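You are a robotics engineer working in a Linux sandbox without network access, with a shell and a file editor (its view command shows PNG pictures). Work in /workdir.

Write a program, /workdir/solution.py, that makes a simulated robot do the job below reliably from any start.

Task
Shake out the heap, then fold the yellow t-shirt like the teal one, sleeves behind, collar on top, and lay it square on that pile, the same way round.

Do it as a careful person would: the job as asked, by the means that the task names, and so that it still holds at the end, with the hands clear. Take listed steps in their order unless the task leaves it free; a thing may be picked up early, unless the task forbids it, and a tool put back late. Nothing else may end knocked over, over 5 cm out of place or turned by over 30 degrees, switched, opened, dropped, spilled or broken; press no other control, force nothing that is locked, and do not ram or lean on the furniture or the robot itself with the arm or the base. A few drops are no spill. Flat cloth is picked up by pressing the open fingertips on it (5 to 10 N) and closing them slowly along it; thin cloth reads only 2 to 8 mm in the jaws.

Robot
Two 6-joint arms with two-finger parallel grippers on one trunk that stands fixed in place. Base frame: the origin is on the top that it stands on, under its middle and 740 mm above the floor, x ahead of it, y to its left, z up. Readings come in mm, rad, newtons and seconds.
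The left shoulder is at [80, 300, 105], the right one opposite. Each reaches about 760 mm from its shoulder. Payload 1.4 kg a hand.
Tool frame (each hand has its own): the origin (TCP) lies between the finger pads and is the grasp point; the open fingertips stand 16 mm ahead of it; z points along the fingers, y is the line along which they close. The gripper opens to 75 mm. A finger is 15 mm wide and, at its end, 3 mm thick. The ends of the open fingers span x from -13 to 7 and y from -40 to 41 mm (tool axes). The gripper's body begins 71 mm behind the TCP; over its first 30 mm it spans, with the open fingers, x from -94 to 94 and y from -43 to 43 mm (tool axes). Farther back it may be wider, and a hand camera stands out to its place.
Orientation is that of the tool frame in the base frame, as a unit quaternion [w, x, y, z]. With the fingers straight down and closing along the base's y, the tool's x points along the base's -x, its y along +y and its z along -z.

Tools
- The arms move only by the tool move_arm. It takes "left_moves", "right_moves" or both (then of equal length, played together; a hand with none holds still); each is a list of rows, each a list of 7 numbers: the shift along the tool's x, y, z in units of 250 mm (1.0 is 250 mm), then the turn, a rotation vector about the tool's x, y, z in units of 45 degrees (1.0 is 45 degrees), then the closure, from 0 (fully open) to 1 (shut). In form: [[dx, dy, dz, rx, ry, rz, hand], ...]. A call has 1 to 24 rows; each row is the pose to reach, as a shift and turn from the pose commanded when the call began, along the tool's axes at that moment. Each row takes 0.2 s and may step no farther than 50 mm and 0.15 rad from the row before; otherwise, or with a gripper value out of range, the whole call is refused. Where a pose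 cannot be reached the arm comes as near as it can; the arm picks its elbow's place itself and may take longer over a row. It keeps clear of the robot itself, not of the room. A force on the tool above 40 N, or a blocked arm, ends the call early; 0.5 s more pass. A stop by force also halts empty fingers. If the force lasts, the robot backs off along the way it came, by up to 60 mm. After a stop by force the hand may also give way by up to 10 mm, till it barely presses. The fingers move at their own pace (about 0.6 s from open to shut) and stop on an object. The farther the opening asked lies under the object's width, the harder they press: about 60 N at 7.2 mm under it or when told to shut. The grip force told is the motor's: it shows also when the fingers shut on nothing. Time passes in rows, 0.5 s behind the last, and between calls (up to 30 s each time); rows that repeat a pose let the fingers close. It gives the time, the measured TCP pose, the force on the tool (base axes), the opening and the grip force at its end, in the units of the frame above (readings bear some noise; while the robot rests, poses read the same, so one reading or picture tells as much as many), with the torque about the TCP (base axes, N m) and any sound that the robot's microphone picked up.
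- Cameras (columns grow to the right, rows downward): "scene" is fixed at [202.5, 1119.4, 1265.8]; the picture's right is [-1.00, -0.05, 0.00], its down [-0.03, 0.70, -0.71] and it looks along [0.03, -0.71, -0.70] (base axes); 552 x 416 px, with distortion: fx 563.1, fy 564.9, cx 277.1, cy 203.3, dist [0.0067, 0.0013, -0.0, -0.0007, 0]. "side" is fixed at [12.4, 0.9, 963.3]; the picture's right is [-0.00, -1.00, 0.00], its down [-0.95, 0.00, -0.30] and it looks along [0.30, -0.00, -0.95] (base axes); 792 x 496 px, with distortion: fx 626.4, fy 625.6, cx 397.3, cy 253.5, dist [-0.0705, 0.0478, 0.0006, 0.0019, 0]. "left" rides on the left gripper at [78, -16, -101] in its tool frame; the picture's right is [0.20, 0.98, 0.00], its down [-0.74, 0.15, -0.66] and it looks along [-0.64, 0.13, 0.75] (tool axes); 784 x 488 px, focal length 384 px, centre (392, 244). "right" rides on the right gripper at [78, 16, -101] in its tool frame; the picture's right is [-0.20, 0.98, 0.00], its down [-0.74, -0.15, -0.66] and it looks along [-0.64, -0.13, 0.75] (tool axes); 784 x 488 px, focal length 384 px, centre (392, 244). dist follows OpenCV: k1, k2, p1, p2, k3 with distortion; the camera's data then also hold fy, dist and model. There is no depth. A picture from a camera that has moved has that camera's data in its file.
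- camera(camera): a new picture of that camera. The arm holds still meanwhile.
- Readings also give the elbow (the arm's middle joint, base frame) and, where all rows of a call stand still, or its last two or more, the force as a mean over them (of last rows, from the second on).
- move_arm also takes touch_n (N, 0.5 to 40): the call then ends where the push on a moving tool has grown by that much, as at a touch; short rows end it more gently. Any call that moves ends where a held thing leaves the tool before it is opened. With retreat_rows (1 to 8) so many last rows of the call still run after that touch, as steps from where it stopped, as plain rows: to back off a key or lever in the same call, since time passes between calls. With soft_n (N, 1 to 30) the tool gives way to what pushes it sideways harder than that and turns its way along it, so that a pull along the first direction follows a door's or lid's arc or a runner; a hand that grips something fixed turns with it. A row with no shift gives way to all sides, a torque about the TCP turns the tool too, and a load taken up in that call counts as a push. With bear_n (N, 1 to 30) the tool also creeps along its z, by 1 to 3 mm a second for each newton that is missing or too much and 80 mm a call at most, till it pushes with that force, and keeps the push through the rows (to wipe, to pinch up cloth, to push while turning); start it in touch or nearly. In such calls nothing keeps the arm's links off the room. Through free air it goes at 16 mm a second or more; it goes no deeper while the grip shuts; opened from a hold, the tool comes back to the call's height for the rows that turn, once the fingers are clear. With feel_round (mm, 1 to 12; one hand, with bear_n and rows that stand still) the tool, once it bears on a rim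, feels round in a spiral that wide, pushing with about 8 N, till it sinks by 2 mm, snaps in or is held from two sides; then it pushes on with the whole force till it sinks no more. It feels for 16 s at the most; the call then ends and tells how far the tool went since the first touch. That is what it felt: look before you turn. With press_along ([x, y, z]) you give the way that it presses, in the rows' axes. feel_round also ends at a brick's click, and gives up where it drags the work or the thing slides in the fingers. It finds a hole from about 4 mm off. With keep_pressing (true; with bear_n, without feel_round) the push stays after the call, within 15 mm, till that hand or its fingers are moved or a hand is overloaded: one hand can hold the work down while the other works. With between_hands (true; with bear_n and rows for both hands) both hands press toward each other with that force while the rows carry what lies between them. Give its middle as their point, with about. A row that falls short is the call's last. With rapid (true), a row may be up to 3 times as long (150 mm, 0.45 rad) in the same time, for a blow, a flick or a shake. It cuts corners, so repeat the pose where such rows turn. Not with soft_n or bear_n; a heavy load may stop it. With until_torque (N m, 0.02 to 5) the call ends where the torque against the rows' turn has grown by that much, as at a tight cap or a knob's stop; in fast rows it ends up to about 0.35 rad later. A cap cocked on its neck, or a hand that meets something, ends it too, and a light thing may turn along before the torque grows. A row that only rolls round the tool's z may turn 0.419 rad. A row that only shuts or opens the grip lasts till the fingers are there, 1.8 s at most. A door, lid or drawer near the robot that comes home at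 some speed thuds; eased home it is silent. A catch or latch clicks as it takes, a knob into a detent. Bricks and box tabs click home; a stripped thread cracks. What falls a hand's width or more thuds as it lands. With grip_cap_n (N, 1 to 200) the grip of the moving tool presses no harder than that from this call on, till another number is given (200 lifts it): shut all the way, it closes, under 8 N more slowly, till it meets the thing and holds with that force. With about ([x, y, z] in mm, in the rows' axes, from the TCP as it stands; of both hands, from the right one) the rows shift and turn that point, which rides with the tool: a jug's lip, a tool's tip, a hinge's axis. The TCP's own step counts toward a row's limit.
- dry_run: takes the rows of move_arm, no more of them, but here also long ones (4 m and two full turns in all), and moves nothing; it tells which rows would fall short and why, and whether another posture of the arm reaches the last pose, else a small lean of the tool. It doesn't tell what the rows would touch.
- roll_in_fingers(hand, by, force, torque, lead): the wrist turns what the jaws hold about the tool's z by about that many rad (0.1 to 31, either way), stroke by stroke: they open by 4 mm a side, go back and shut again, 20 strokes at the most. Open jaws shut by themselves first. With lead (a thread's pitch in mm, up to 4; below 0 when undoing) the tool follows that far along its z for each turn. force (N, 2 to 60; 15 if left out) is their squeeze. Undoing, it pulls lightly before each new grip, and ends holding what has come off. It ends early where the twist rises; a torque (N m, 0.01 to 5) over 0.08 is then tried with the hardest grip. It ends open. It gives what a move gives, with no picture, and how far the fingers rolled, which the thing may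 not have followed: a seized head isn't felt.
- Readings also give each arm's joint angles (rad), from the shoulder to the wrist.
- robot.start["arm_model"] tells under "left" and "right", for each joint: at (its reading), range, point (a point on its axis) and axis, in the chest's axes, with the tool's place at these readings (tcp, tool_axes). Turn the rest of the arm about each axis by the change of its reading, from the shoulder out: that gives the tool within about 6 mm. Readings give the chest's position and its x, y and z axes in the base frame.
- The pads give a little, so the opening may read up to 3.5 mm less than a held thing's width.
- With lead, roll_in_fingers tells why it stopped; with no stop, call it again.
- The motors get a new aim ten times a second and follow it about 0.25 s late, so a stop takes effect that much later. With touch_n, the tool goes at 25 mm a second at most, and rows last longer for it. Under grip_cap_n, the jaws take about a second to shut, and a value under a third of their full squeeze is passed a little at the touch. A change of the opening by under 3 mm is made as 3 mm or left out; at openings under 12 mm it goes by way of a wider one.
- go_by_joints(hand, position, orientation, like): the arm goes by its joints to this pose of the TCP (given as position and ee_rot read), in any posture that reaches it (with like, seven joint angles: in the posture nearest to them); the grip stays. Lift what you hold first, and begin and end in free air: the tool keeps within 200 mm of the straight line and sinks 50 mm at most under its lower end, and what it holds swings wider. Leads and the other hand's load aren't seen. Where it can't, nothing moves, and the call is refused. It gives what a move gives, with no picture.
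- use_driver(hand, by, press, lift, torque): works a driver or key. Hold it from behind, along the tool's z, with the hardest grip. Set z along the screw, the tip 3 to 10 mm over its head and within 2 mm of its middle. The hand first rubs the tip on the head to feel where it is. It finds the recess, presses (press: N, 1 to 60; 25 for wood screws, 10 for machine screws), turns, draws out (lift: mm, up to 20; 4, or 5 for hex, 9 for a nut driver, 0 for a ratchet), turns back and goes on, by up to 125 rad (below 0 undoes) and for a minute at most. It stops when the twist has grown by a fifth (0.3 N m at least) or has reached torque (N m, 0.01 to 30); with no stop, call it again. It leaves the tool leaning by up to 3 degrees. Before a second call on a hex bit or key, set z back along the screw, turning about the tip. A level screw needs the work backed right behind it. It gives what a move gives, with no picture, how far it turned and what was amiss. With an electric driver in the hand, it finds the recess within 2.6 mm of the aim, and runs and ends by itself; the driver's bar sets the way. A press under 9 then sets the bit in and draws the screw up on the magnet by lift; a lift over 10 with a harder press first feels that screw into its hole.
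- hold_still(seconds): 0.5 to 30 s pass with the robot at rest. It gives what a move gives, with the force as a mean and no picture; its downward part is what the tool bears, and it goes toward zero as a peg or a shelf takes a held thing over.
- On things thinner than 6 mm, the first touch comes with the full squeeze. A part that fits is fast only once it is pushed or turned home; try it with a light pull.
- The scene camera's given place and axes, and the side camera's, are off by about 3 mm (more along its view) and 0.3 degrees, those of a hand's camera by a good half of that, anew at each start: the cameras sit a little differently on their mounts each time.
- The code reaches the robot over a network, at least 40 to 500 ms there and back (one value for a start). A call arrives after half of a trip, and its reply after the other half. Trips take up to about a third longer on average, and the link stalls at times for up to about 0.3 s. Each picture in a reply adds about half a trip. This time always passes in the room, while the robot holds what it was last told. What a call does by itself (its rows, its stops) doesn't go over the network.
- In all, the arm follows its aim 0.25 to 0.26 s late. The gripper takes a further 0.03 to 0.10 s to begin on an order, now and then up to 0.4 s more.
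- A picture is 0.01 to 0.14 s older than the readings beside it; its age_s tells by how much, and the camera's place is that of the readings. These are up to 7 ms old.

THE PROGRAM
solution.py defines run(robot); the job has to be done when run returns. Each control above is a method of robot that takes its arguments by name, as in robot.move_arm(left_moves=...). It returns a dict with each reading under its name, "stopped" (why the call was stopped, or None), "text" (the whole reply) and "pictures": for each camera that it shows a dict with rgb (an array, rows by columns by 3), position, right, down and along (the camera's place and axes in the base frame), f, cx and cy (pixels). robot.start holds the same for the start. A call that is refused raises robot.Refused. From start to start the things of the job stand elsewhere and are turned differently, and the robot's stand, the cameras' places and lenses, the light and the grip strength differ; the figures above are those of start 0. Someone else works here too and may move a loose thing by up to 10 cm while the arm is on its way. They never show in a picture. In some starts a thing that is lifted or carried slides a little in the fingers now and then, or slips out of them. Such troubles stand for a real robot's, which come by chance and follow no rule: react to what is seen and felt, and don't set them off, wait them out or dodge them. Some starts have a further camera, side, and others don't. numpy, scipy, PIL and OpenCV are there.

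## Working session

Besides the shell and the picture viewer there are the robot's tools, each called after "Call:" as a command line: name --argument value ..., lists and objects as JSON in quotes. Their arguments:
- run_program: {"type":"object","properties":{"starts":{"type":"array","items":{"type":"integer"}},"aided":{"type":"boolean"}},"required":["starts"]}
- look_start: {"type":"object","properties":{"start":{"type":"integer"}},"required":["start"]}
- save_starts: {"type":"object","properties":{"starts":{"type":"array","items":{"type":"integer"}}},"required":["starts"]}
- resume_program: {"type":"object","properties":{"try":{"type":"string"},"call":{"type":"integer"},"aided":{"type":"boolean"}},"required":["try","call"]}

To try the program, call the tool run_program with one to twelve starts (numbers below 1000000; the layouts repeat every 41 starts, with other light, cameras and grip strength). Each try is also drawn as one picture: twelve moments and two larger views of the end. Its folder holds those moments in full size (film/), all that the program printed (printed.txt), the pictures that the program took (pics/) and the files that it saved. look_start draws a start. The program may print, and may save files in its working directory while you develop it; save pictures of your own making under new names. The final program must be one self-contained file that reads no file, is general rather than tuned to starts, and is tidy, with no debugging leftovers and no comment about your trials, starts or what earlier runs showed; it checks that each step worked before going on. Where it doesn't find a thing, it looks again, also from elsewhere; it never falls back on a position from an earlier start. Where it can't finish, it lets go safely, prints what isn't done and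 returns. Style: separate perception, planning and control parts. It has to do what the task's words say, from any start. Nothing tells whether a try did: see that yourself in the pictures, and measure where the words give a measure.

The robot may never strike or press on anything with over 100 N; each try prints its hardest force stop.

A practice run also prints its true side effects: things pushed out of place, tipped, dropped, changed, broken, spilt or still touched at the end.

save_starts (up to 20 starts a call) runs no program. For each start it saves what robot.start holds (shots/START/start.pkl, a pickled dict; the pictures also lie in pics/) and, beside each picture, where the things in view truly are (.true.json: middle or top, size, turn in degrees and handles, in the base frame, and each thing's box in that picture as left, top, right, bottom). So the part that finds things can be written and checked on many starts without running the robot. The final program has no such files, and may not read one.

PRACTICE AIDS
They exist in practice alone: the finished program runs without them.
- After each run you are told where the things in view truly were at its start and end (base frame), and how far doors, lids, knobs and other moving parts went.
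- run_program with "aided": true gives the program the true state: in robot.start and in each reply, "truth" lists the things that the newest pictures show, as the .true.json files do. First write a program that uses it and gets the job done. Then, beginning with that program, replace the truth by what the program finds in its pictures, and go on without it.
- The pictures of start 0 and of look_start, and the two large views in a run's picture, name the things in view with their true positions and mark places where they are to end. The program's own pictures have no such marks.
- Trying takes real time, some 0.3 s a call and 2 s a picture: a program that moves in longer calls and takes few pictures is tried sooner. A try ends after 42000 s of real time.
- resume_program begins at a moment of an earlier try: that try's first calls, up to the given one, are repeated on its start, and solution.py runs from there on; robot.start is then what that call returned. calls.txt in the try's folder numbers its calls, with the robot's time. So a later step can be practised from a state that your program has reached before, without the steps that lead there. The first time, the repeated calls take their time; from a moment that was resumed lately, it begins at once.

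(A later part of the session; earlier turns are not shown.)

```bash
cd /workdir && cat src/30_plans.py
```

```text
# ----------------------------------------------------------------------------------------------
# Planning: what the hands do with the cloth
# ----------------------------------------------------------------------------------------------

@dataclass
class Plan:
    """Pinch with jaws that open by `bite`, follow the path, and draw off by the shifts in `away`.

    While the jaws close, the hands move into the cloth by `draw`; half the bite keeps the inner finger still.
    """

    name: str
    grasps: dict
    path: list
    away: dict
    bite: float = 44.0
    draw: float = 0.0
    least_gap: float = 1.0
    hover: float = 120.0
    approach: list = field(default_factory=list)
    retreat: list = field(default_factory=list)


def arc(start, end, part, end_height, rise):
    """A point on the bow along which the fingertips fold an edge over."""
    angle, way = np.pi * part, np.subtract(end, start)
    height = 10.0 + part * (end_height - 10.0) + rise * np.linalg.norm(way) / 2 * np.sin(angle)
    return at_height(start + way * (1 - np.cos(angle)) / 2, height)


def on_table(pose):
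    """A grasp's pose has its TCP at the height of the surface."""
    return replace(pose, position=at_height(pose.position, 0.0))


def table_views(side):
    """Poses with the wrist turned in different ways, from which a hand's camera sees much of the bare table."""
    return [Pose.of_tips((x, y, 150.0), tool_axes(side * deg(yaw), deg(lean), side * deg(toward)), 0.5)
            for x, y, yaw, lean, toward in ((175.0, side * 65.0, -102, 28, -90), (165.0, side * -110.0, 0, 30, -90),
                                            (400.0, 65.0 + side * 45.0, 50, 35, -30),
                                            (300.0, 120.0 + side * 75.0, -102, 28, -90))]


def pile_views(arm):
    """Poses from which the left hand's camera sees the table's left end."""
    places = (340.0, 400.0), (280.0, 520.0), (200.0, 440.0)
    return [arm.stance(at_height(place, 165.0), arm.bearing(place), OPEN) for place in places]


class Spreading:
    """Plans that take the shirt from any state toward lying flat, face down, its collar away from the robot."""

    HEM_PLACE = np.array([138.0, -8.0])

    def __init__(self, arms):
        self.arms = arms

    def drag(self, cloth, corner):
        """Lift the shirt by one corner so that it drops open, and draw it out toward the left."""
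        inward = cloth.inward(corner)
        point = corner + 15.0 * inward
        hand = "right" if point[1] < 40 else "left"
        start, end = {"right": ((450.0, -340.0), (320.0, 120.0)), "left": ((330.0, -250.0), (320.0, 120.0))}[hand]
        arm, turn = self.arms[hand], wrap(-2 * heading(left_of(inward))) / 2
        grasp = arm.grasp(point, inward, [(end, turn)])
        if grasp is None:
            return None

        def at(place, height, part):
            place = at_height(place, height)
            return Waypoint({hand: arm.stance(place, grasp.yaw + part * (grasp.ideal_yaw + turn - grasp.yaw))})

        along = np.subtract(end, start)
        path = [at((point + start) / 2, 250, 0), at(start, 490, 0.2), at(start + 0.12 * along, 380, 0.3),
                at(start + 0.7 * along, 90, 0.8), at(end, 28, 1)]
        return Plan("drag", {hand: grasp}, path, {hand: 28.0 * unit(along)}, bite=38.0)

    def take_off(self, cloth, pile):
        """Lift the shirt off the pile, high enough to trail nowhere, and put it down on the free side of the table."""
        arm = self.arms["left"]
        depth = Map.read(ndimage.distance_transform_edt(cloth.mask), cloth.points) * Map.CELL
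        beyond = pile.distances(cloth.points)
        merit = np.minimum(depth, 40.0) - 100.0 * (np.abs(beyond) < 35.0) - 0.05 * np.linalg.norm(cloth.points - cloth.points.mean(0), axis=1)
        best = np.argmax(merit)
        point = cloth.points[best]
        grasp = arm.grasp(point, direction(arm.bearing(point) + np.pi / 2), floor=PILE_HEIGHT * (beyond[best] < 0))
        if grasp is None:
            return None
        places = [at_height(point, 150.0), (390.0, 200.0, 420.0), (350.0, -150.0, 400.0), (330.0, -170.0, 70.0)]
        path = [Waypoint({"left": arm.stance(place, arm.bearing(place))}) for place in places]
        return Plan("take off", {"left": grasp}, path, {"left": (0.0, 0.0)}, bite=50.0)

    def by_ends(self, cloth, ends):
        """Shake the shirt by two ends, such as the sleeves."""
        left, right = sorted(ends, key=lambda point: -point[1])
        width = min(np.linalg.norm(left - right) - 38.0, 435.0)
        inward = {"left": cloth.inward(left), "right": cloth.inward(right)}
        return self._hang("ends", {"left": left, "right": right}, inward, width, 350.0, (192.0, -38.0), shake=True)

    def by_hem(self, cloth, placing):
        """Hang the shirt by the corners of its hem."""
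        corners, inward = {}, {}
        for hand, side in zip(HANDS, sorted((1, -1), key=lambda side: -side * placing.across[1])):
            inward[hand] = unit(placing.up - side * placing.across)
            corners[hand] = cloth.outermost(placing.at(Cut.HEM_CORNER, side), -inward[hand], 30.0)
        return self._hang("hem", corners, inward, 296.0, Cut.LENGTH, self.HEM_PLACE + [24.0, 0.0], shake=False)

    def _hang(self, name, corners, inward, width, length, end, shake):
        """Lift the shirt taut between the hands, take it out over the table's edge and draw it back to `end`."""
        points = {hand: corners[hand] + 14.0 * inward[hand] for hand in HANDS}
        between = points["left"] - points["right"]
        if unit(between)[1] < 0.4:
            return None
        turns_over = (inward["left"] + inward["right"]) @ left_of(between) > 0
        grasps, yaws = {}, {}
        for hand, side in SIDE.items():
            slant = wrap(2 * (heading(inward[hand]) + np.pi / 2 - heading(between))) / 2
            line, y = heading(between) + slant, end[1] + side * width / 2
            turns = np.pi / 2 - line + np.array([0.0, -slant if turns_over else slant])
            later = [((450.0, y), turns[0]), ((end[0], y), turns[1])]
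            grasps[hand] = self.arms[hand].grasp(points[hand], inward[hand], later)
            if grasps[hand] is None:
                return None
            yaws[hand] = grasps[hand].ideal_yaw + turns

        def at(x, z, part=0.0, apart=width, level=False, **pace):
            poses = {}
            for hand, side in SIDE.items():
                arm, place = self.arms[hand], np.array([x, end[1] + side * apart / 2, z])
                poses[hand] = arm.stance(place, np.dot((1 - part, part), yaws[hand]), least_lean=88.0 * level)
            return Waypoint(poses, **pace)

        top, first_x = length + 35.0, np.clip((points["left"][0] + points["right"][0]) / 2 - 80.0, 300.0, 400.0)
        path = [at(first_x, 260, apart=min(width, np.linalg.norm(between)) - 10), at(420, top, level=True)]
        if shake:
            path += [at(420 + x, top + z, level=True, rows=1, rapid=True)
                     for x, z in ((50, -60), (-50, 20), (50, -60), (-50, 20), (0, 0))]
        beyond = TABLE_END + 45.0
        path += [at(beyond, top - 30), at(beyond, 170), at(480, 80, 0.3), at(300, 45, 0.7), at(end[0], 26, 1)]
        away = {hand: (0.0, side * 24.0) if shake else (-20.0, side * 16.0) for hand, side in SIDE.items()}
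        return Plan(name, grasps, path, away, bite=42.0)


class Folding:
    """Plans that fold the flat shirt, which lies face down with its collar away from the robot."""

    SHOULDER_FOLD, HEM_FOLD = 86.0, 79.0
    FETCH_PLACE = np.array([185.0, -50.0])

    def __init__(self, arms):
        self.arms = arms

    @staticmethod
    def _mirrored(placing, side, point, fold_line, slack):
        """Where a point of the cloth comes to lie when that side is folded in."""
        outward = side * placing.across
        return point - (2 * ((point - placing.origin) @ outward - fold_line) - slack) * outward

    def side(self, cloth, placing, side):
        """Two plans that fold one side in, or none.

        The other side's arm reaches over to the hem's corner and lifts it out of the way of this side's arm,
        which takes the sleeve. Then both turn the edge over together.
        """
        own, other = HANDS[::side]
        corner, corner_at = self._corner(other, cloth, placing, side)
        sleeve, sleeve_at = self._sleeve(own, cloth, placing, side)
        if sleeve is None:
            return []
        away = -30.0 * side * placing.across
        waiting = Pose(np.array([200.0, -side * 50.0, 130.0]), tool_axes(side * deg(20), deg(15), side * deg(70)), 0.5)
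        beside = self.arms[own].stance(at_height(sleeve.pose.position[:2] - 3 * away, 130.0), 0.0, 0.5)
        path = [Waypoint({other: corner_at(max(part, 0.3)), own: sleeve_at(part)}) for part in np.linspace(0.1, 1, 10)]
        return [Plan("corner", {other: corner}, [Waypoint({other: corner_at(part)}) for part in (0.15, 0.3)], {}, 40.0, 20.0,
                     hover=70.0, approach=[Waypoint({other: waiting}, swing=True)]),
                Plan("sleeve", {own: sleeve}, path, {own: away, other: away}, 46.0, 23.0, hover=70.0,
                     approach=[Waypoint({own: beside}, swing=True)], retreat=[Waypoint({other: waiting, own: beside})])]

    def _corner(self, hand, cloth, placing, side):
        """The grasp across the side seam at the hem, and the poses of its fold, in which the hand tips over."""
        outward = side * placing.across
        corner = cloth.outermost(placing.at(Cut.HEM_CORNER, side), outward - placing.up, 30.0)
        start = cloth.edge(corner + 22.0 * placing.up, -outward) - 26.0 * outward
        end = self._mirrored(placing, side, start, self.HEM_FOLD, 14.0)

        def leaning(tips, lean):
            return Pose.of_tips(tips, tool_axes(heading(placing.up), deg(lean), heading(outward)))

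        def at(part):
            return leaning(arc(start, end, part, 19.0, 0.8), np.interp(part, (0.0, 0.3, 1.0), (0.0, 26.0, 40.0)))

        pose = self.arms[hand].first_reached(leaning(at_height(start + 20.0 * outward, 8.0), lean) for lean in range(-8, 12))
        return Grasp(on_table(pose), -outward), at

    def _sleeve(self, hand, cloth, placing, side):
        """The grasp at the sleeve's top edge, and the poses of its fold, in which the hand turns with that edge."""
        arm, inward, turn = self.arms[hand], direction(heading(placing.up) - side * deg(125)), side * deg(65)
        start = self._sleeve_edge(cloth, placing, side) + 36.0 * inward
        end = self._mirrored(placing, side, start, self.SHOULDER_FOLD, 16.0)
        grasp = arm.grasp(start - 23.0 * inward, inward, [(end, turn)], deg(8))
        return grasp, lambda part: arm.stance(arc(start, end, part, 18.0, 0.8) + [0, 0, TIP_AHEAD], grasp.yaw + part * turn)

    @staticmethod
    def _sleeve_edge(cloth, placing, side):
        """A point of the top edge, as far out as the sleeve lies spread."""
        shoulder, cuff = placing.at(Cut.SHOULDER, side), placing.at(Cut.CUFF_TOP, side)
        along = unit(cuff - shoulder)
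        inward = side * left_of(along)
        reach = next((d for d in (75.0, 60.0, 45.0, 30.0) if cloth.covers(shoulder + (d + 8) * along + 14 * inward)[0]), 0)
        return cloth.edge(shoulder + reach * along, inward)

    def half(self, cloth, strip, line):
        """Fold the near edge over a line that lies so far from it, holding it taut by both ends."""
        starts, plan = edge_plan("half", self.arms, cloth, strip, 34.0, 1.0)
        span = (starts["left"] - starts["right"]) @ strip.across + 8.0

        def at(hand, part):
            end = strip.at(2 * line - 34.0 - strip.length / 2, SIDE[hand] * span / 2)
            place = arc(starts[hand], end, part, 28.0, 0.7)
            place[:2] += strip.across * ((end - place[:2]) @ strip.across) * min(4 * part, 1.0)
            return self.arms[hand].abreast(SIDE[hand], place, strip.up)

        path = [Waypoint({hand: at(hand, part) for hand in HANDS}) for part in np.linspace(0.0, 1.0, 15)[1:]]
        return replace(plan, path=path, away={hand: 34.0 * strip.up for hand in HANDS},
                       retreat=[apart(self.arms, strip, strip.length / 2 - 80.0)])

    def fetch(self, packet):
        """Draw the folded shirt by its closed end off the table's edge and out of the pile's way."""
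        arm, bite, tab = self.arms["right"], 46.0, 30.0
        start = packet.at(tab - packet.length / 2)
        grasp = arm.grasp(start - bite / 2 * packet.up, packet.up, tilt=deg(12))
        if grasp is None:
            return None
        end, yaw = self.FETCH_PLACE + tab * AHEAD, grasp.ideal_yaw - heading(packet.up)
        path = [Waypoint({"right": arm.stance(at_height(place, height), yaw)}, step=30.0)
                for place, height in ((end + 80.0 * AHEAD, 32.0), (end, 26.0))]
        return Plan("fetch", {"right": grasp}, path, {"right": -30.0 * AHEAD}, bite, bite / 2, least_gap=2.0, hover=80.0)


def apart(arms, box, along):
    """Both hands abreast and well apart, above a place on a box's middle line."""
    return Waypoint({hand: arms[hand].abreast(side, at_height(box.at(along, side * 115.0), 115.0), box.up, grip=0.5)
                     for hand, side in SIDE.items()}, swing=True)


def edge_plan(name, arms, cloth, box, tab, least_gap):
    """The beginning of a plan that takes a box's near edge by both ends; gives also the points that are held."""
    bite, starts, grasps = tab + 13.0, {}, {}
    for hand, side in SIDE.items():
        near = cloth.edge(box.at(-box.length / 2, side * (box.width / 2 - 30.0)), box.up)
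        rim = cloth.edge(near + 24.0 * box.up + side * 30.0 * box.across, -side * box.across)
        starts[hand] = rim + (tab - 24.0) * box.up - side * 18.0 * box.across
        pose = arms[hand].abreast(side, at_height(starts[hand] - bite / 2 * box.up, 0.0), box.up)
        grasps[hand] = Grasp(on_table(pose), box.up)
    return starts, Plan(name, grasps, [], {}, bite, bite / 2, least_gap, 80.0, [apart(arms, box, 60.0 - box.length / 2)])


class Stacking:
    """The moves that lift the folded shirt by its closed end and lay it on the pile, turned face up."""

    TAB, NEAREST_HANG = 34.0, 243.0
    DESCENT = (0.2, 38, 0.8), (0.6, 38, 0.45), (0.8, 38, 0.27), (1.0, 22, 0.22), (1.0, 0, 0.13)

    def __init__(self, arms):
        self.arms = arms

    def lay(self, cloth, packet, pile):
        """Lift the packet till it hangs free, and draw it over the pile's near edge so that it comes to lie taut."""
        starts, plan = edge_plan("lay", self.arms, cloth, packet, self.TAB, 2.0)
        across = {hand: (starts[hand] - packet.middle) @ packet.across + 3.0 * SIDE[hand] for hand in HANDS}
        length = packet.length - self.TAB

        def held(middle, up, height, gap=0.0, **pace):
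            places = {hand: at_height(middle + across[hand] * left_of(up), height) for hand in HANDS}
            return Waypoint({hand: self.arms[hand].abreast(SIDE[hand], places[hand], up, grip_for(gap))
                             for hand in HANDS}, **pace)

        def over(along, height, **pace):
            """The hands so far beyond where the collar is to lie, and so high above the pile."""
            return held(pile.at(packet.length / 2 - along), -pile.up, PILE_HEIGHT + height, **pace)

        clear, before = length + 58.0, np.clip(self.NEAREST_HANG - pile.at(packet.length / 2)[0], -34.0, 0.0)
        path = [held(packet.at(self.TAB - packet.length / 2 + along), packet.up, height, step=30.0)
                for along, height in ((15.0, 60.0), (60.0, 0.8 * length), (60.0, PILE_HEIGHT + clear))]
        path += [over(before + 8.0, clear, step=30.0), over(before, length + 30.0, rows=4), over(before, length, rows=2)]
        path += [over(part * length - short, height * length, step=20.0) for part, short, height in self.DESCENT]
        release = [over(length + along, height, gap=gap, rows=rows)
                   for along, height, gap, rows in ((4, 25, 20, 2), (12, 30, 28, 1), (54, 30, 28, 4), (58, 90, 28, 3))]
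        return replace(plan, path=path, retreat=release)

    def pat(self, pile):
        """Shut fingers push in, from both sides, what has spread beyond the pile."""
        def at(along, beyond, height, **pace):
            places = {hand: pile.at(along, -side * (pile.width / 2 + beyond)) for hand, side in SIDE.items()}
            return Waypoint({hand: self.arms[hand].stance(at_height(place, height), heading(-pile.up))
                             for hand, place in places.items()}, **pace)

        low = PILE_HEIGHT + TIP_AHEAD - 10.0
        pats = [at(along, beyond, low, rows=rows)
                for along in (85.0, 55.0, 25.0) for beyond, rows in ((40.0, 2), (0.0, 3), (0.0, 2), (40.0, 1))]
        return [at(85.0, 40.0, 140.0, swing=True), at(85.0, 40.0, low, rows=4), *pats, at(25.0, 40.0, 140.0)]


@dataclass
class Stroke:
    """A hand feels for a surface at the pose `touch`, goes its way, and should leave the pile at `place`.

    A stroke that glides has to keep its height above that surface; any other presses on it.
    """

    hand: str
    touch: Pose
    way: list
    place: Box
    glides: bool = False


class Shifting:
    """Strokes of open fingertips that bring the pile within both hands' reach, and back again."""

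    WIDEST_SLANT, TIGHTEST_BEND, GYRATION = deg(28), 110.0, 80.0
    SHORTEST_PUSH, LONGEST_PUSH = 14.0, 140.0
    LAG, YIELD, BETWEEN_ARMS, FOOT_ROOM = 12.0, 0.7, 240.0, 80.0

    def __init__(self, arms):
        self.arms = arms

    @staticmethod
    def working_place(pile):
        """The nearest place where both hands can lay a shirt on the pile."""
        return replace(pile, middle=np.array([408.0, 160.0]), up=-AHEAD)

    def draw(self, pile, goal):
        """Press on the middle of the pile and take it along, in short steps so that its shirts stay together.

        The pile turns only while it slides, so a short way begins backward. The soft arm trails its command,
        so the stroke goes a little too far and comes back before the hand lifts.
        """
        arm = self.arms["left"]
        way, turn = goal.middle - pile.middle, np.clip(wrap(heading(goal.up) - heading(pile.up)) / self.YIELD, -0.8, 0.8)
        length = np.linalg.norm(way)
        back = max(120.0 * abs(turn) - length / 2, 0.0)

        def at(distance, part, depth=2.0):
            place = pile.middle + distance * unit(way)
            yaw = arm.bearing((pile.middle + goal.middle) / 2) + (part - 0.5) * turn
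            return Pose(at_height(place, PILE_HEIGHT + TIP_AHEAD - depth * arm.pressing_depth(place)), tool_axes(yaw))

        lag = self.LAG * (1 + 1.5 * max(unit(way) @ direction(arm.bearing(goal.middle)), 0.0))
        stops = [*np.arange(0.0, -back, -20.0), *np.arange(-back, length + lag, 20.0), length + lag, length]
        steps = [Waypoint({"left": at(stop, part)}, rows=rows)
                 for stop, part in zip(stops, np.linspace(0.0, 1.0, len(stops))) for rows in (1, 3)]
        return Stroke("left", at(0, 0, 0.0), steps + [Waypoint({"left": at(length, 1, -1.0)}, rows=3)], goal)

    def push(self, pile, goal):
        """The next push toward the goal, or None. Pushes go against the pile's faces and leave its top alone.

        From the side the pile goes as a cart does, along an arc. By what that arc would pass the goal, the pile is
        first pushed in from ahead. Between the arms it has to stay square, and is taken along at a slant instead.
        """
        way, turn = goal.middle - pile.middle, wrap(heading(goal.up) - heading(pile.up))
        inward, onward = way @ pile.up, way @ -pile.across
        sense, distance = np.copysign(1.0, onward), max(abs(onward), 1.0)
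        turn = np.clip(2 * sense * np.arctan2(inward, distance), turn - deg(8), turn + deg(8))
        turn = np.clip(turn, -distance / self.TIGHTEST_BEND, distance / self.TIGHTEST_BEND)
        miss = inward - onward * np.tan(turn / 2)
        if pile.middle[1] < self.BETWEEN_ARMS:
            length = self.BETWEEN_ARMS + 45.0 - pile.middle[1]
            slant = np.clip(np.arctan2(miss, length) / self.YIELD, -self.WIDEST_SLANT, self.WIDEST_SLANT)
            return self._push(pile, -pile.across, length, wrap(np.pi - heading(pile.up)) + slant / 4, slant)
        foot, part = self.arms["left"].foot, min(self.LONGEST_PUSH / distance, 1.0)
        clear = [far for far in np.arange(miss, 0.0, -5.0) if pile.distances(foot - far * pile.up) > self.FOOT_ROOM]
        slant = sense * np.clip(np.arctan2(miss, distance), -deg(8), deg(8))
        return (self._push(pile, pile.up, max(clear, default=0.0), from_ahead=True)
                or self._push(pile, -sense * pile.across, part * distance / np.cos(turn / 2), part * turn, slant))

    def _push(self, pile, inward, length, turn=0.0, slant=0.0, from_ahead=False):
        """A push by the hand that gets farthest with it. From ahead the wrist can hardly lean, from the side it can."""
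        if length < self.SHORTEST_PUSH:
            return None
        depth, leans = (pile.length / 2, (8, 0, -4, -7, -10, -13)) if from_ahead else (pile.width / 2, (32, 38, 26, 44, 20))
        places, touches = self._course(pile, inward, depth - 0.7 * self.LAG, length, turn, slant)
        runs = [(hand, self._run(self.arms[hand], touches, sign, lean))
                for lean, hand, sign in product(deg(leans), HANDS, (-1, 1))]
        hand, poses = max(runs, key=lambda run: len(run[1]))
        if len(poses) < 4:
            return None
        stretching = max(inward @ direction(self.arms[hand].bearing(poses[0].position)), 0.0)
        height = 13.0 if from_ahead else 9.0 - 3.0 * stretching
        steps = [Waypoint({hand: pose.moved([0, 0, height])}, step=22.0) for pose in poses]
        return Stroke(hand, poses[0], steps, places[len(poses) - 1], glides=True)

    def _course(self, pile, inward, depth, length, turn, slant):
        """The pile's places during a push, and for each where the fingertips touch and how they face."""
        aside = np.clip(-(self.GYRATION ** 2 * turn / length + depth * np.sin(slant)) / np.cos(slant), -44.0, 44.0)
        places = [pile, pile]
        touches = [(pile.middle - (depth + before) * inward + aside * left_of(inward), inward) for before in (36, 22)]
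        for part in np.linspace(0.0, 1.0, 2 + int(length / 30.0)):
            facing = direction(heading(inward) + part * turn)
            middle = pile.middle + part * length * direction(heading(inward) + slant + part * turn / 2)
            places.append(replace(pile, middle=middle, up=direction(heading(pile.up) + part * turn)))
            touches.append((middle - depth * facing + aside * left_of(facing), facing))
        return places, touches

    @staticmethod
    def _run(arm, touches, sign, lean):
        """Leaning poses whose fingertips touch there side by side, as far as the arm gets with that side ahead."""
        def pushing(touch, facing):
            axes = tool_axes(heading(sign * facing), lean, heading(facing))
            ahead = TIP_AHEAD * np.sin(lean) + 8.0 * np.cos(lean)
            return Pose(at_height(touch - ahead * facing, fingertip_drop(axes, FULL_GAP)), axes)

        return list(takewhile(arm.reaches, (pushing(*touch) for touch in touches)))
```

```bash
cd /workdir && cat src/17_calibration.py src/20_arms.py
```

```text
# ----------------------------------------------------------------------------------------------
# Perception: where the hands truly are
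# ----------------------------------------------------------------------------------------------

def camera_moved(picture, turn, shift):
    axes = {name: turn @ picture[name] for name in ("right", "down", "along")}
    return dict(picture, position=turn @ picture["position"] + shift, **axes)


class Calibration:
    """Finds how far an arm is off its readings, by laying its camera's pictures of the table on an overview.

    The unknowns are six joint offsets and a small shift. `views` holds pairs of joint readings and a picture.
    """

    SPREAD = np.r_[deg([0.7, 0.7, 1.3, 3.0, 2.0, 3.0]), 4.0, 4.0, 4.0]
    COARSE, FINE = 4, 2

    def __init__(self, model, overview, views):
        self.model = model
        self.views = [(joints, self._toned(picture, 2.5)) for joints, picture in views]
        self.grains = {step: self._grain(self._toned(overview, 0.4 * step), step) for step in (self.COARSE, self.FINE)}

    def true_arm(self):
        """The arm that suits the pictures best, or the model if none makes them agree."""
        guesses = np.random.default_rng(0).normal(0.0, self.SPREAD, (16, 9))
        errors = max((self._refined(guess, self.COARSE) for guess in guesses), key=lambda fit: fit[1])[0]
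        errors, likeness = self._refined(errors, self.FINE)
        return self.model.corrected(errors[:6], errors[6:]) if likeness > 0.55 else self.model

    @staticmethod
    def _toned(picture, blur):
        """The picture with brightness and chroma in place of its colours."""
        brightness = np.log(picture["rgb"].astype(np.float32).sum(-1) + 10.0)
        return dict(picture, rgb=cv2.GaussianBlur(np.dstack([brightness, *chroma(picture["rgb"])]), (0, 0), blur))

    @staticmethod
    def _grain(picture, step):
        """The table's pattern on the map, free of light and shade, and the cells that show the bare table."""
        points, (tones, bare) = Map.grid(0.0, step), Map.draw(picture, 0.0, step)
        bare &= (points[..., 0] < TABLE_END - 10.0) & (np.abs(points[..., 1]) < 370.0)
        bare &= np.linalg.norm(points - picture["position"], axis=-1) < 3.0 * picture["position"][2]
        if bare.any():
            bare &= np.all(np.abs(tones - np.median(tones[bare], axis=0)) < (0.45, 0.12, 0.18), axis=-1)
        weights = ndimage.binary_erosion(bare, iterations=8 // step).astype(np.float32)
        fine, broad = (cv2.GaussianBlur(tones[..., 0] * weights, (0, 0), width)
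                       / (cv2.GaussianBlur(weights, (0, 0), width) + 1e-4) for width in (0.7, 3.0))
        return fine - broad, ndimage.binary_erosion(weights)

    def _refined(self, errors, step):
        """Better values for the unknowns, and how alike the patterns then are."""
        for _ in range(8):
            arm = self.model.corrected(errors[:6], errors[6:])
            terms, misses, likeness = zip(*(self._compared(arm, *view, step) for view in self.views))
            terms, misses = np.vstack([*terms, np.diag(1 / self.SPREAD)]), np.hstack([*misses, -errors / self.SPREAD])
            errors = errors + np.linalg.solve(terms.T @ terms, terms.T @ misses)
        return errors, np.mean(likeness)

    def _compared(self, arm, joints, picture, step):
        """How one view's pattern changes with each unknown, how it misses the overview's, and how alike they are."""
        picture = camera_moved(picture, *self.model.motion_to(arm, joints))
        (ours, bare), (theirs, known) = self._grain(picture, step), self.grains[step]
        bare &= known
        if bare.sum() < 4000 / step ** 2:
            return np.zeros((0, 9)), [], 0.0
        ours, theirs = (grain / (grain[bare].std() + 1e-6) for grain in (ours, theirs))
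        slopes = np.stack([*np.gradient(ours + theirs), 0 * ours], -1)[bare] / (2 * Map.CELL * step)
        points, misses = Map.grid(0.0, step)[bare], (theirs - ours)[bare]
        rays = points - picture["position"]
        slopes[:, 2] = -np.sum(slopes * rays, axis=1) / rays[:, 2]
        pivots, axes = arm.forward(joints)[2:]
        at_rest = np.cross(self.model.axes, self.model.tcp - self.model.points)
        by_joints = np.cross(points, slopes) @ axes.T - slopes @ (np.cross(axes, pivots) + at_rest).T
        weights = 0.035 * step / np.sqrt(1 + misses ** 2)
        return np.c_[by_joints, slopes] * weights[:, None], misses * weights, np.mean((ours * theirs)[bare])


# ----------------------------------------------------------------------------------------------
# Planning: the arms' kinematics
# ----------------------------------------------------------------------------------------------

OPEN, SHUT = 0.0, 1.0
FULL_GAP = 75.0
TIP_AHEAD = 16.0


def grip_for(gap):
    return float(np.clip(1 - gap / FULL_GAP, OPEN, SHUT))


def tool_axes(yaw, lean=0.0, toward=None):
    """Fingers down and closing across `yaw`; then their tips lean toward a heading (`yaw` if none)."""
    hinge = -left_of(direction(yaw if toward is None else toward))
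    return turned(Rotation.from_euler("ZY", [yaw, np.pi]).as_matrix(), lean * at_height(hinge, 0.0))


def fingertip_drop(axes, gap):
    """How far the lowest corner of the fingertips lies under the TCP."""
    return float(np.abs(axes[2, :2]) @ [8.0, gap / 2] - TIP_AHEAD * axes[2, 2])


def yaw_of(axes):
    """The yaw that the tool has once it is stood upright."""
    hinge = np.cross(axes[:, 2], [0.0, 0.0, -1.0])
    upright = turned(axes, unit(hinge) * np.arctan2(np.linalg.norm(hinge), -axes[2, 2]))
    return heading(-upright[:, 0])


def turn_between(a, b):
    """The rotation vector that takes the axes a to the axes b, in the base frame."""
    return Rotation.from_matrix(b @ a.T).as_rotvec()


def turned(axes, rotvec):
    return Rotation.from_rotvec(rotvec).as_matrix() @ axes


@dataclass
class Pose:
    position: np.ndarray
    axes: np.ndarray
    grip: float = OPEN

    @classmethod
    def of_tips(cls, tips, axes, grip=SHUT):
        """The pose that has the middle of the fingertips there."""
        return cls(np.asarray(tips, float) - TIP_AHEAD * axes[:, 2], axes, grip)

    def moved(self, shift):
        return replace(self, position=self.position + np.asarray(shift, float))


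@dataclass
class Grasp:
    """A pose on the surface under the cloth, the way into the cloth, the yaw, and the yaw that would suit best."""

    pose: Pose
    inward: np.ndarray
    yaw: float = 0.0
    ideal_yaw: float = 0.0


@dataclass
class Waypoint:
    """Poses for one hand or both, and how to get there: in rows of `step` mm, or in so many rows."""

    poses: dict
    step: float = 48.0
    rows: int = 0
    swing: bool = False
    rapid: bool = False

    def raised(self, lifts):
        """The same waypoint with each hand higher by its lift."""
        return replace(self, poses={hand: pose.moved([0, 0, lifts[hand]]) for hand, pose in self.poses.items()})


class Arm:
    """The kinematics of one arm, from the model that the robot gives."""

    JOINTS = [0, 1, 3, 4, 5, 6]
    LIMIT_MARGIN = np.array([0.1, 0.1, 0.1, 0.05, 0.3, 0.06])
    STRAIGHTEST_ELBOW = 0.62
    WIDEST_ROLL = deg(112)
    ABREAST_YAW = deg(102)

    def __init__(self, model, chest):
        self.rest = np.array(model["at"])[self.JOINTS]
        limits = np.array(model["range"])[self.JOINTS]
        self.low, self.high = limits[:, 0] + self.LIMIT_MARGIN, limits[:, 1] - self.LIMIT_MARGIN
        self.low[2] = self.STRAIGHTEST_ELBOW
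        self.points = np.array(model["point"])[self.JOINTS] + chest
        self.axes = np.array([unit(a) for a in np.array(model["axis"])[self.JOINTS]])
        self.cross = [np.cross(np.eye(3), a) for a in self.axes]
        self.tcp = np.array(model["tcp"]) + chest
        self.tool = Rotation.from_matrix(np.array(model["tool_axes"]).T).as_matrix()
        self.foot = self.points[0, :2]

    def corrected(self, offsets, shift):
        """The arm whose joints stand so much beyond their readings; its tool's place at rest moves by `shift`."""
        arm = copy(self)
        arm.rest = self.rest - offsets
        shift = shift + self.tcp - arm.forward(self.rest)[0]
        arm.points, arm.tcp = self.points + shift, self.tcp + shift
        return arm

    def motion_to(self, other, joints):
        """The turn and the shift that take this arm's tool to where another has it at the same readings."""
        (tcp, tool), (other_tcp, other_tool) = self.forward(joints)[:2], other.forward(joints)[:2]
        turn = other_tool @ tool.T
        return turn, other_tcp - turn @ tcp

    def pose_for(self, other, pose):
        """The pose that another arm has where this one comes nearest to the given pose."""
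        joints, pose, _ = self.nearest(pose)
        turn, shift = self.motion_to(other, joints)
        return Pose(turn @ pose.position + shift, turn @ pose.axes, pose.grip)

    def forward(self, joints):
        """The TCP, the tool's axes, and a point and the axis of each joint."""
        rot, shift, points, axes = np.eye(3), np.zeros(3), [], []
        for point, axis, k, angle in zip(self.points, self.axes, self.cross, joints - self.rest):
            points.append(rot @ point + shift)
            axes.append(rot @ axis)
            step = np.eye(3) + np.sin(angle) * k + (1 - np.cos(angle)) * k @ k
            shift = shift + rot @ (point - step @ point)
            rot = rot @ step
        return rot @ self.tcp + shift, rot @ self.tool, np.array(points), np.array(axes)

    def nearest(self, pose, seed=None):
        """The reachable pose nearest to this one; the position counts before the turn.

        Gives its joints, the pose, and by how much (mm, rad) it falls short.
        """
        joints, weight = np.clip(self._seed(pose) if seed is None else seed, self.low, self.high), 20.0
        for _ in range(40):
            tcp, tool, points, axes = self.forward(joints)
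            error = np.r_[pose.position - tcp, weight * turn_between(tool, pose.axes)]
            jacobian = np.r_[np.cross(axes, tcp - points).T, weight * axes.T]
            free = np.ones(6, bool)
            while True:
                j = jacobian * free
                step = np.linalg.solve(j.T @ j + 40 * np.eye(6), j.T @ error)
                blocked = free & (((joints <= self.low) & (step < 0)) | ((joints >= self.high) & (step > 0)))
                if not blocked.any():
                    break
                free &= ~blocked
            size = np.abs(step).max()
            if size < 1e-3:
                break
            joints = np.clip(joints + step * min(1.0, 0.3 / size), self.low, self.high)
        short = np.linalg.norm(error[:3]), np.linalg.norm(error[3:]) / weight
        if short[0] > 1.0 or short[1] > 0.005:
            pose = Pose(tcp if short[0] > 1.0 else pose.position, tool, pose.grip)
        return joints, pose, short

    def _seed(self, pose):
        """A posture with the arm swung toward the pose and the hand rolled toward it."""
        seed = self.rest.copy()
        bearing = self.bearing(pose.position)
        seed[0] += self.axes[0, 2] * bearing
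        seed[5] += self.axes[5, 2] * wrap(yaw_of(pose.axes) - bearing)
        return seed

    def bearing(self, point):
        return heading(np.asarray(point[:2]) - self.foot)

    def distance(self, point):
        return float(np.linalg.norm(np.asarray(point[:2]) - self.foot))

    def pressing_depth(self, point):
        """How far under a surface the soft arm has to aim to press on it with 5 to 10 N."""
        return 0.033 * self.distance(point)

    def reaches(self, pose):
        shift, turn = self.nearest(pose)[2]
        return shift < 1.5 and turn < 0.02

    def stance(self, position, yaw, grip=SHUT, least_lean=0.0):
        """The most upright pose there: the tool leans outward when far or high, inward near the arm's foot."""
        bearing = self.bearing(position)
        yaw = bearing + np.clip(yaw - bearing, -self.WIDEST_ROLL, self.WIDEST_ROLL)
        least = least_lean - 28.0 * np.clip((175.0 - self.distance(position)) / 70.0, 0.0, 1.0)
        return self.first_reached(Pose(np.array(position, float), tool_axes(yaw, deg(lean), bearing), grip)
                                  for lean in np.arange(least, 101.0, 5.0))

    def first_reached(self, poses):
        """The first of these poses that the arm reaches, else the one that it comes nearest to."""
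        missed = []
        for pose in poses:
            shift, turn = self.nearest(pose)[2]
            if shift < 1.5 and turn < 0.02:
                return pose
            missed.append((shift + 60.0 * turn, pose))
        return min(missed, key=lambda miss: miss[0])[1]

    def abreast(self, side, tips, up, grip=SHUT):
        """A pose for hands that hold an edge side by side: the wrists lean apart, and back as far as needed."""
        axes = tool_axes(heading(up) - side * self.ABREAST_YAW, deg(28), heading(up) - side * np.pi / 2)
        return self.first_reached(Pose.of_tips(tips, turned(axes, -lean * at_height(left_of(up), 0.0)), grip)
                                  for lean in deg(np.arange(0, 60, 3)))

    def grasp(self, point, inward, later=(), tilt=0.0, floor=0.0):
        """The best way to pinch at a point with jaws that close along `inward`, or None.

        The hand tilts by up to `tilt`, so that the outer finger is the lower one and gets under the cloth's edge.
        `later` holds the (place, turn) pairs that the hand has to get to afterwards.
        """
        bearing, line, options = self.bearing(point), heading(left_of(inward)), []
        for ideal in (bearing + wrap(line - bearing), bearing + wrap(line + np.pi - bearing)):
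            twist = max([0.0] + [abs(ideal + turn - self.bearing(place)) - self.WIDEST_ROLL for place, turn in later])
            for skew, lean, slope in product(deg(np.arange(-60, 61, 7.5)), deg([0, 10, 20, 28, 35]),
                                             np.arange(tilt, -0.01, -deg(6))):
                roll = ideal + skew - bearing
                camera_on_foot = self.distance(point) < 175 and abs(roll) < deg(45)
                if abs(roll) <= self.WIDEST_ROLL and not camera_on_foot:
                    cost = abs(skew) + 0.5 * lean + 0.1 * abs(roll) + 0.7 * twist + 1.5 * (tilt - slope)
                    options.append((cost, ideal + skew, lean * np.sign(np.cos(roll)), slope, ideal))
        for _, yaw, lean, slope, ideal in sorted(options)[:400]:
            hinge = direction(yaw) * np.sign(left_of(direction(yaw)) @ inward)
            pose = Pose(at_height(point, floor), turned(tool_axes(yaw, lean), slope * at_height(hinge, 0.0)))
            if all(self.reaches(pose.moved([0, 0, z])) for z in (40, 10)):
                return Grasp(pose, inward, yaw, ideal)
        return None
```

```bash
cd /workdir && cat src/40_control.py && cat dev/hook.py
```

```text
# ----------------------------------------------------------------------------------------------
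# Control: moves
# ----------------------------------------------------------------------------------------------

class Line:
    """A move of the TCP, straight or swinging round the arm's foot; the tool turns as the joints would take it."""

    def __init__(self, arm, start, goal, swing=False):
        self.arm, self.start, self.swing = arm, start, swing
        self.first, reached, _ = arm.nearest(start)
        self.last, self.goal, _ = arm.nearest(goal)
        self.offset = turn_between(reached.axes, start.axes)
        self.length = np.linalg.norm(self.goal.position - start.position)
        self.turn = np.linalg.norm(turn_between(start.axes, self.goal.axes))

    def at(self, part):
        if part >= 1:
            return self.goal
        ends, weights = (self.start.position, self.goal.position), (1 - part, part)
        position = np.dot(weights, ends)
        if self.swing:
            distance = np.dot(weights, [self.arm.distance(end) for end in ends])
            position[:2] = self.arm.foot + distance * direction(np.dot(weights, [self.arm.bearing(end) for end in ends]))
        joints = np.dot(weights, (self.first, self.last))
        wanted = Pose(position, self.arm.forward(joints)[1], np.dot(weights, (self.start.grip, self.goal.grip)))
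        pose = self.arm.nearest(wanted, joints)[1]
        return replace(pose, axes=turned(pose.axes, (1 - part) * self.offset))


class Body:
    """Both arms: turns paths in the base frame into rows.

    `models` are the arms as the robot reckons them, and `aims` their commanded poses; `arms` are the true ones.
    """

    ROWS_A_CALL = 24

    def __init__(self, robot):
        self.robot = robot
        self.reading = robot.start
        chest = np.array(robot.start["chest position"])
        self.models = {hand: Arm(robot.start["arm_model"][hand], chest) for hand in HANDS}
        self.arms = dict(self.models)
        self.aims, self.exact = {}, {}
        for hand in HANDS:
            self._take_measured_pose(hand)

    def pose(self, hand):
        """Where the hand has truly been sent."""
        return self.models[hand].pose_for(self.arms[hand], self.aims[hand])

    def joints(self, hand):
        return np.array(self.reading[hand + "_joint angles"])[Arm.JOINTS]

    def height(self, hand):
        """How high the TCP truly is."""
        turn, shift = self.models[hand].motion_to(self.arms[hand], self.joints(hand))
        return (turn @ self.reading[hand + "_position"] + shift)[2]

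    def gap(self, hand):
        return self.reading[hand + "_finger_gap"]

    def holds(self, hand):
        return self.aims[hand].grip == SHUT and self.gap(hand) > 0.6

    def picture(self, camera):
        picture = self.robot.camera(camera=camera)["pictures"][camera]
        if camera in HANDS:
            return camera_moved(picture, *self.models[camera].motion_to(self.arms[camera], self.joints(camera)))
        return picture

    def _take_measured_pose(self, hand):
        w, x, y, z = self.reading[hand + "_ee_rot"]
        grip = SHUT if self.reading[hand + "_finger_force"] > 8 else grip_for(self.gap(hand))
        axes = Rotation.from_quat([x, y, z, w]).as_matrix()
        self.aims[hand], self.exact[hand] = Pose(np.array(self.reading[hand + "_position"]), axes, grip), False

    def jump(self, hand, pose):
        """Go through free air by the joints; this also makes the commanded pose known exactly."""
        joints, aim, _ = self.models[hand].nearest(self.arms[hand].pose_for(self.models[hand], pose))
        x, y, z, w = Rotation.from_matrix(aim.axes).as_quat()
        self.reading = self.robot.go_by_joints(
            hand=hand, position=aim.position.tolist(), orientation=[w, x, y, z],
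            like=np.insert(joints, 2, 0.0).tolist())
        if self.reading["stopped"]:
            self._take_measured_pose(hand)
        else:
            self.aims[hand], self.exact[hand] = replace(aim, grip=self.aims[hand].grip), True

    def move(self, waypoints):
        """Go through the waypoints. Returns False if the move ended early."""
        for rapid, group in groupby(waypoints, key=lambda waypoint: waypoint.rapid):
            rows = self._rows(list(group), rapid)
            while rows:
                count = self._rows_in_call(rows)
                if not self._play(rows[:count], rapid):
                    return False
                rows = rows[count:]
        return True

    def _rows(self, waypoints, rapid):
        hands = [hand for hand in HANDS if any(hand in waypoint.poses for waypoint in waypoints)]
        longest, widest = (148.0, 0.42) if rapid else (49.0, 0.14)
        rows, now = [], dict(self.aims)
        for waypoint in waypoints:
            goals = {h: self.arms[h].pose_for(self.models[h], pose) for h, pose in waypoint.poses.items()}
            lines = {h: Line(self.models[h], now[h], goals.get(h, now[h]), waypoint.swing) for h in hands}
            length = max(line.length for line in lines.values())
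            count = int(np.ceil(max(waypoint.rows or length / waypoint.step, length / longest,
                                    max(line.turn for line in lines.values()) / widest, 1)))
            while True:
                part = [{h: line.at((k + 1) / count) for h, line in lines.items()} for k in range(count)]
                excess = max(max(np.linalg.norm(turn_between(a[h].axes, b[h].axes)) / widest,
                                 np.linalg.norm(a[h].position - b[h].position) / longest)
                             for a, b in zip([now] + part, part) for h in hands)
                if excess <= 1:
                    break
                if count > 100:
                    raise GiveUp("an arm finds no smooth way to its next place")
                count = max(count + 1, int(count * min(excess, 2.0)))
            rows += part
            now.update(part[-1])
        return rows

    def _rows_in_call(self, rows):
        """A call takes a limited number of rows, and well under half a turn in all."""
        for count, row in enumerate(rows[:self.ROWS_A_CALL]):
            if any(np.linalg.norm(turn_between(self.aims[h].axes, pose.axes)) > 2.0 for h, pose in row.items()):
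                return count
        return self.ROWS_A_CALL

    def _moves(self, rows):
        moves = {}
        for hand in rows[0]:
            start = self.aims[hand]
            moves[hand + "_moves"] = [
                np.r_[start.axes.T @ (row[hand].position - start.position) / 250.0,
                      start.axes.T @ turn_between(start.axes, row[hand].axes) / (np.pi / 4),
                      np.clip(row[hand].grip, OPEN, SHUT)].tolist() for row in rows]
        return moves

    def _play(self, rows, rapid):
        self.reading = self.robot.move_arm(**self._moves(rows), **({"rapid": True} if rapid else {}))
        if self.reading["stopped"] or "out of reach" in self.reading["text"]:
            for hand in rows[0]:
                self._take_measured_pose(hand)
            return False
        self.aims.update(rows[-1])
        return all(np.linalg.norm(self.reading[h + "_position"] - aim.position) < 50 for h, aim in rows[-1].items())


# ----------------------------------------------------------------------------------------------
# Control: handling cloth
# ----------------------------------------------------------------------------------------------

class Hands:
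    """Carries out plans: goes there, pinches, follows the path and lets go."""

    def __init__(self, body):
        self.body = body
        self.lifts = dict.fromkeys(HANDS, 0.0)

    def _resting(self, hand):
        pose = Pose(np.array([190.0, SIDE[hand] * 540.0, 230.0]), tool_axes(SIDE[hand] * deg(62), deg(30)))
        return replace(pose, grip=self.body.aims[hand].grip)

    def park(self):
        """Take both arms out of the view onto the middle of the table."""
        poses = {hand: self._resting(hand) for hand in HANDS}
        self.body.move([Waypoint(poses, swing=True)])
        for hand in HANDS:
            if not self.body.exact[hand]:
                self.body.jump(hand, poses[hand])

    def uncover_pile(self):
        """Swing the left arm over the middle of the table, out of the view onto the pile."""
        pose = Pose(np.array([215.0, -110.0, 200.0]), tool_axes(deg(-69), deg(35)), self.body.aims["left"].grip)
        self.body.move([Waypoint({"right": self._resting("right")}, swing=True), Waypoint({"left": pose}, swing=True)])

    def survey(self, hand, poses):
        """The joints' readings and the picture of a hand's own camera at each of these poses."""
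        views = []
        for pose in poses:
            self.body.move([Waypoint({hand: pose}, swing=True), Waypoint({hand: pose}, rows=2)])
            views.append((self.body.joints(hand), self.body.picture(hand)))
        return views

    def hover(self, plan):
        """Bring the open hands above their grasps."""
        grip = grip_for(plan.bite)
        way = [replace(w, poses={h: replace(pose, grip=grip) for h, pose in w.poses.items()}) for w in plan.approach]
        above = {h: replace(grasp.pose.moved([0, 0, plan.hover]), grip=grip) for h, grasp in plan.grasps.items()}
        return self.body.move(way + [Waypoint(above, swing=not way)])

    def feel(self, poses):
        """Lower the fingertips till they press on a surface, and note how much higher than planned it reads."""
        depths = {h: -5.0 - self.body.arms[h].pressing_depth(pose.position) for h, pose in poses.items()}
        if not self.body.move([Waypoint(poses, rows=3).raised(dict.fromkeys(poses, 24.0)),
                               Waypoint(poses, rows=5).raised(depths)]):
            return False
        self.lifts.update({h: min(self.body.height(h) - pose.position[2], 15.0) for h, pose in poses.items()})
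        return True

    def pinch(self, plan):
        """Pinch the cloth; a hand that gets too little of it tries again, harder and farther in."""
        empty = list(plan.grasps)
        for attempt in range(3):
            touch, way = self._pinch_way(plan, empty, attempt)
            if not (self.feel(touch) and self.move(way)):
                return False
            empty = [hand for hand in plan.grasps if self.body.gap(hand) < plan.least_gap]
            if not empty:
                return True
        return False

    def _pinch_way(self, plan, hands, attempt):
        """Where the open fingertips touch, and how they press on the cloth, close slowly and lift a little."""
        def at(closed, drawn, height=0.0, press=1.0 + 0.3 * attempt):
            gap, poses = plan.bite * (1 - closed), {}
            for hand in hands:
                pose, inward = plan.grasps[hand].pose, plan.grasps[hand].inward
                depth = press * self.body.arms[hand].pressing_depth(pose.position) - height
                shift = at_height((7.0 * attempt + drawn * plan.draw) * inward, fingertip_drop(pose.axes, gap) - depth)
                poses[hand] = replace(pose.moved(shift), grip=grip_for(gap))
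            return poses

        way = [at(0, 0.15, -2), at(0.3, 0.45), at(0.6, 0.8, -2), at(1, 1), at(1, 1), at(1, 1, 3), at(1, 1, 7), at(1, 1, 25)]
        return at(0, 0, press=0.0), [Waypoint(poses) for poses in way]

    def move(self, way):
        """Go along a way whose heights count from the surface that was last felt."""
        return self.body.move([waypoint.raised(self.lifts) for waypoint in way])

    def follow(self, path):
        """Go along a path; tells whether its hands still hold the cloth at the end."""
        return self.move(path) and all(self.body.holds(hand) for hand in path[-1].poses)

    def stroke(self, stroke):
        """Feel for the surface, unless the stroke begins beyond the table's end, go its way and rise."""
        hand, touch, up = stroke.hand, stroke.touch, [0, 0, 115 if stroke.glides else 80]
        self.lifts[hand] = 0.0
        if (self.body.move([Waypoint({hand: touch.moved(up)}, swing=True)])
                and (touch.position[0] > TABLE_END - 15.0 or self.feel({hand: touch}))):
            if stroke.glides:
                self._glide(stroke)
            else:
                self.move(stroke.way)
        self.body.move([Waypoint({hand: self.body.pose(hand).moved(up)})])

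    def _glide(self, stroke):
        """Push and draw back. What the soft arm is too high or low at one waypoint is made up for at the next.

        Fingertips that creep up the pile's side would leave its lower shirt behind, so the push ends there.
        """
        hand, extra = stroke.hand, 0.0
        for count, waypoint in enumerate(stroke.way):
            if not self.move([waypoint.raised({hand: extra})]):
                return
            height = self.body.height(hand) - self.lifts[hand]
            extra = np.clip(extra + 0.5 * (waypoint.poses[hand].position[2] - height), -10.0, 10.0)
            if count > 2 and height - stroke.touch.position[2] > 0.4 * PILE_HEIGHT:
                break
        back = unit(stroke.way[count - 1].poses[hand].position - waypoint.poses[hand].position)
        self.body.move([Waypoint({hand: self.body.pose(hand).moved(28.0 * back + [0, 0, 4])}, step=22.0)])

    def put_back(self, grasps):
        """Take what is still held back to where it lay, and let go."""
        held = {h: replace(grasp.pose.moved([0, 0, 40]), grip=SHUT) for h, grasp in grasps.items() if self.body.holds(h)}
        self.rise([hand for hand in grasps if hand not in held])
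        if held:
            self.body.move([Waypoint(held)])
            self.let_go({hand: -24.0 * grasps[hand].inward for hand in held})

    def let_go(self, away):
        """Open a little and draw the fingers off the cloth, each hand by its shift; then open and rise."""
        def at(part, height, rows, extra=0.0):
            return Waypoint({h: replace(start[h].moved(at_height(part * np.asarray(shift), height)),
                                        grip=grip_for(gaps[h] + extra)) for h, shift in away.items()}, rows=rows)

        start, gaps = {h: self.body.pose(h) for h in away}, {h: self.body.gap(h) + 13.0 for h in away}
        if not self.body.move([at(0.1, 0, 1), at(0.2, 0, 1), at(1, 4, 3), at(1, 30, 1, 8), at(1, 75, 1, 16)]):
            self.rise(away)

    def rise(self, hands):
        """Open and go straight up."""
        for height in (4.0, 70.0) if hands else ():
            self.body.move([Waypoint({h: replace(self.body.pose(h).moved([0, 0, height]), grip=grip_for(45.0))
                                      for h in hands}, rows=3)])

import os, time, json, pickle, sys, traceback
_LOG=open('log.txt','a')
def log(*a):
    print(*[np.round(x,1).tolist() if isinstance(x,np.ndarray) else (round(x,2) if isinstance(x,float) else x) for x in a],file=_LOG,flush=True)
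START=int(''.join(c for c in os.getcwd().split('start')[-1].split('_')[0] if c.isdigit()) or 0)
class Spy:
    def __init__(s,r):
        s._r=r; s.start=r.start; s.Refused=r.Refused; s.n=0; s.truth=None; s.t0=time.time(); s._truth(r.start)
    def _truth(s,out):
        for t in out.get('truth') or []:
            if 'yellow' in t['name']: s.truth=t
    def __getattr__(s,name):
        f=getattr(s._r,name)
        def g(**kw):
            t=time.time()
            try: out=f(**kw)
            except Exception as e:
                log('REFUSED',name,str(e)[:300]); raise
            s.n+=1; s._truth(out)
            if name=='camera':
                T=s.truth or {}
                log(f"#{s.n} t={out.get('time')} cam {kw['camera']} open={T.get('lies_open')} top={T.get('top_z')} own={T.get('own_corners')} neck={T.get('neck')}".replace('.0,',',').replace('.0]',']'))
            elif name!='dry_run':
                hs=[h for h in HANDS if h+'_moves' in kw or kw.get('hand')==h]
                log(f"#{s.n} t={out['time']} real {time.time()-t:.0f} {name} n={len(kw.get(hs[0]+'_moves',[])) if hs else 0}",*[f"| {h[0]} {np.round(out[h+'_position']).astype(int).tolist()} gap {out[h+'_finger_gap']}/{out[h+'_finger_force']:.0f} F {np.round(out[h+'_ft_force']).astype(int).tolist()}" for h in hs],out['stopped'] or '',*[l for l in out['text'].split('\n') if (':' not in l[:60] and not l.startswith('stopped') or 'sound' in l or 'short' in l) and 'joints allow' not in l])
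            return out
        return g
def keep(name,rgb): cv2.imwrite(name+'.png',np.ascontiguousarray(rgb[...,::-1]))
D=np.radians
def _wrap(cls,name,after):
    f=getattr(cls,name)
    def g(self,*a,**k):
        out=f(self,*a,**k); after(self,out,*a); return out
    setattr(cls,name,g)
def _box(b): return None if b is None else f"mid {np.round(b.middle).tolist()} up {np.degrees(heading(b.up)):.0f} L {b.length:.0f} W {b.width:.0f} over {b.overhang:.0f}"
_names={id(Cut.BODY):'BODY',id(Cut.RIGHT_SIDE):'RIGHT',id(Cut.HEM):'HEM',id(Cut.TOP):'TOP',id(Cut.FOLDED):'FOLDED'}
_wrap(Matcher,'fit',lambda s,p,part,*a: log('fit',_names.get(id(part)),p.score,p.origin,round(np.degrees(heading(p.up)))))
def _widths(c,b):
    U=(c.rim.points-b.middle)@b.up/b.length+0.5; V=(c.rim.points-b.middle)@b.across
    return [int(np.ptp(V[abs(U-u)<0.04])) for u in (0.12,0.3,0.5,0.7,0.85) if (abs(U-u)<0.04).any()]
_wrap(Cloth,'box',lambda s,b,*a: log('box',_box(b),_widths(s,b)))
_wrap(Cloth,'folded_box',lambda s,b,*a: log('pile',_box(b)))
_wrap(Cloth,'has_moved',lambda s,m,*a: m and log('MOVED'))
_wrap(Hands,'hover',lambda s,ok,p: log('PLAN',p.name,ok,{h:(np.round(g.pose.position[:2]).tolist(),round(np.degrees(yaw_of(g.pose.axes))),round(np.degrees(np.arccos(min(1,-g.pose.axes[2,2]))))) for h,g in p.grasps.items()}))
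_wrap(Hands,'pinch',lambda s,ok,p,*a: log('pinch',ok,[s.body.gap(h) for h in p.grasps]))
_wrap(Hands,'follow',lambda s,ok,p,*a: log('follow',ok,[s.body.gap(h) for h in p[-1].poses]))
_look=Job.look
def _logged_look(self,*a):
    c=_look(self,*a); log('LOOK'); return c
Job.look=_logged_look
_run=run
def run(robot):
    try: _run(Spy(robot))
    except Exception: log(traceback.format_exc()); raise
_init=Job.__init__
def _init2(self,robot):
    _init(self,robot)
    if robot.start['time']: self.cameras=['side','scene']
Job.__init__=_init2
def _profile(c,p):
    U=(c.points-p.origin)@p.up; V=(c.points-p.origin)@p.across
    log('profile',p.origin,round(np.degrees(heading(p.up))),[(int(V[abs(U-u)<8].max()),int(V[abs(U-u)<8].min())) for u in (30,130,230,310,380) if (abs(U-u)<8).any()])
_refine=Matcher.refine
def _r(self,placing,part,stiffness=None):
    if stiffness is not None: return _refine(self,placing,part,stiffness)
    p=_refine(self,placing,part); _profile(self.rim,p); return p
Matcher.refine=_r
PICS=set(); _cur=[None]
_wrap(Hands,'hover',lambda s,ok,p: _cur.__setitem__(0,p.name))
_wrap(Hands,'feel',lambda s,ok,p: log('feel',ok,{h[0]:round(float(s.lifts[h]),1) for h in p}))
_wrap(Calibration,'_refined',lambda s,o,e,step: step==s.FINE and log('CAL',round(float(o[1]),2),np.round(np.r_[np.degrees(o[0][:6]),o[0][6:]],2).tolist(),'at',np.round(s.model.rest,3).tolist()))
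def _pb(b): return (round(b.middle[0]),round(b.middle[1]),round(np.degrees(heading(-b.up))))
def _teal(job):
    T=getattr(job.body.robot,'_last',[])
    return [(t['name'].split()[1],np.round(t['centre'][:2]).tolist(),round(t['yaw']-90)) for t in T if 'folded' in t['name']]
_t=Spy._truth
def _tr(s,out):
    _t(s,out)
    if out.get('truth'): s._last=out['truth']
Spy._truth=_tr
_wrap(Job,'look_left',lambda s,c,col,*a: (log('LOOK' if col is is_yellow else 'PILE'),log('TRUE',_teal(s))))
_wrap(Cloth,'strays_from',lambda s,o,p: (log('STRAYS',float(o),'pile',_pb(p),'edges',np.round(s.box(p.up).offsets(p)))))
for _n in ('draw','push'): _wrap(Shifting,_n,lambda s,w,p,g,_n=_n: log('STROKE',_n,'from',_pb(p),'to',w and (w.hand[0],)+_pb(w.place),'goal',_pb(g)))
_wrap(Stacking,'pat',lambda s,o,p: log('PLAN pat'))
_wrap(Job,'stack',lambda s,ok,*a: log('RES',ok))
_wrap(Job,'return_pile',lambda s,ok,*a: log('BACK',ok,_box(s.pile),_box(s.home)))
```

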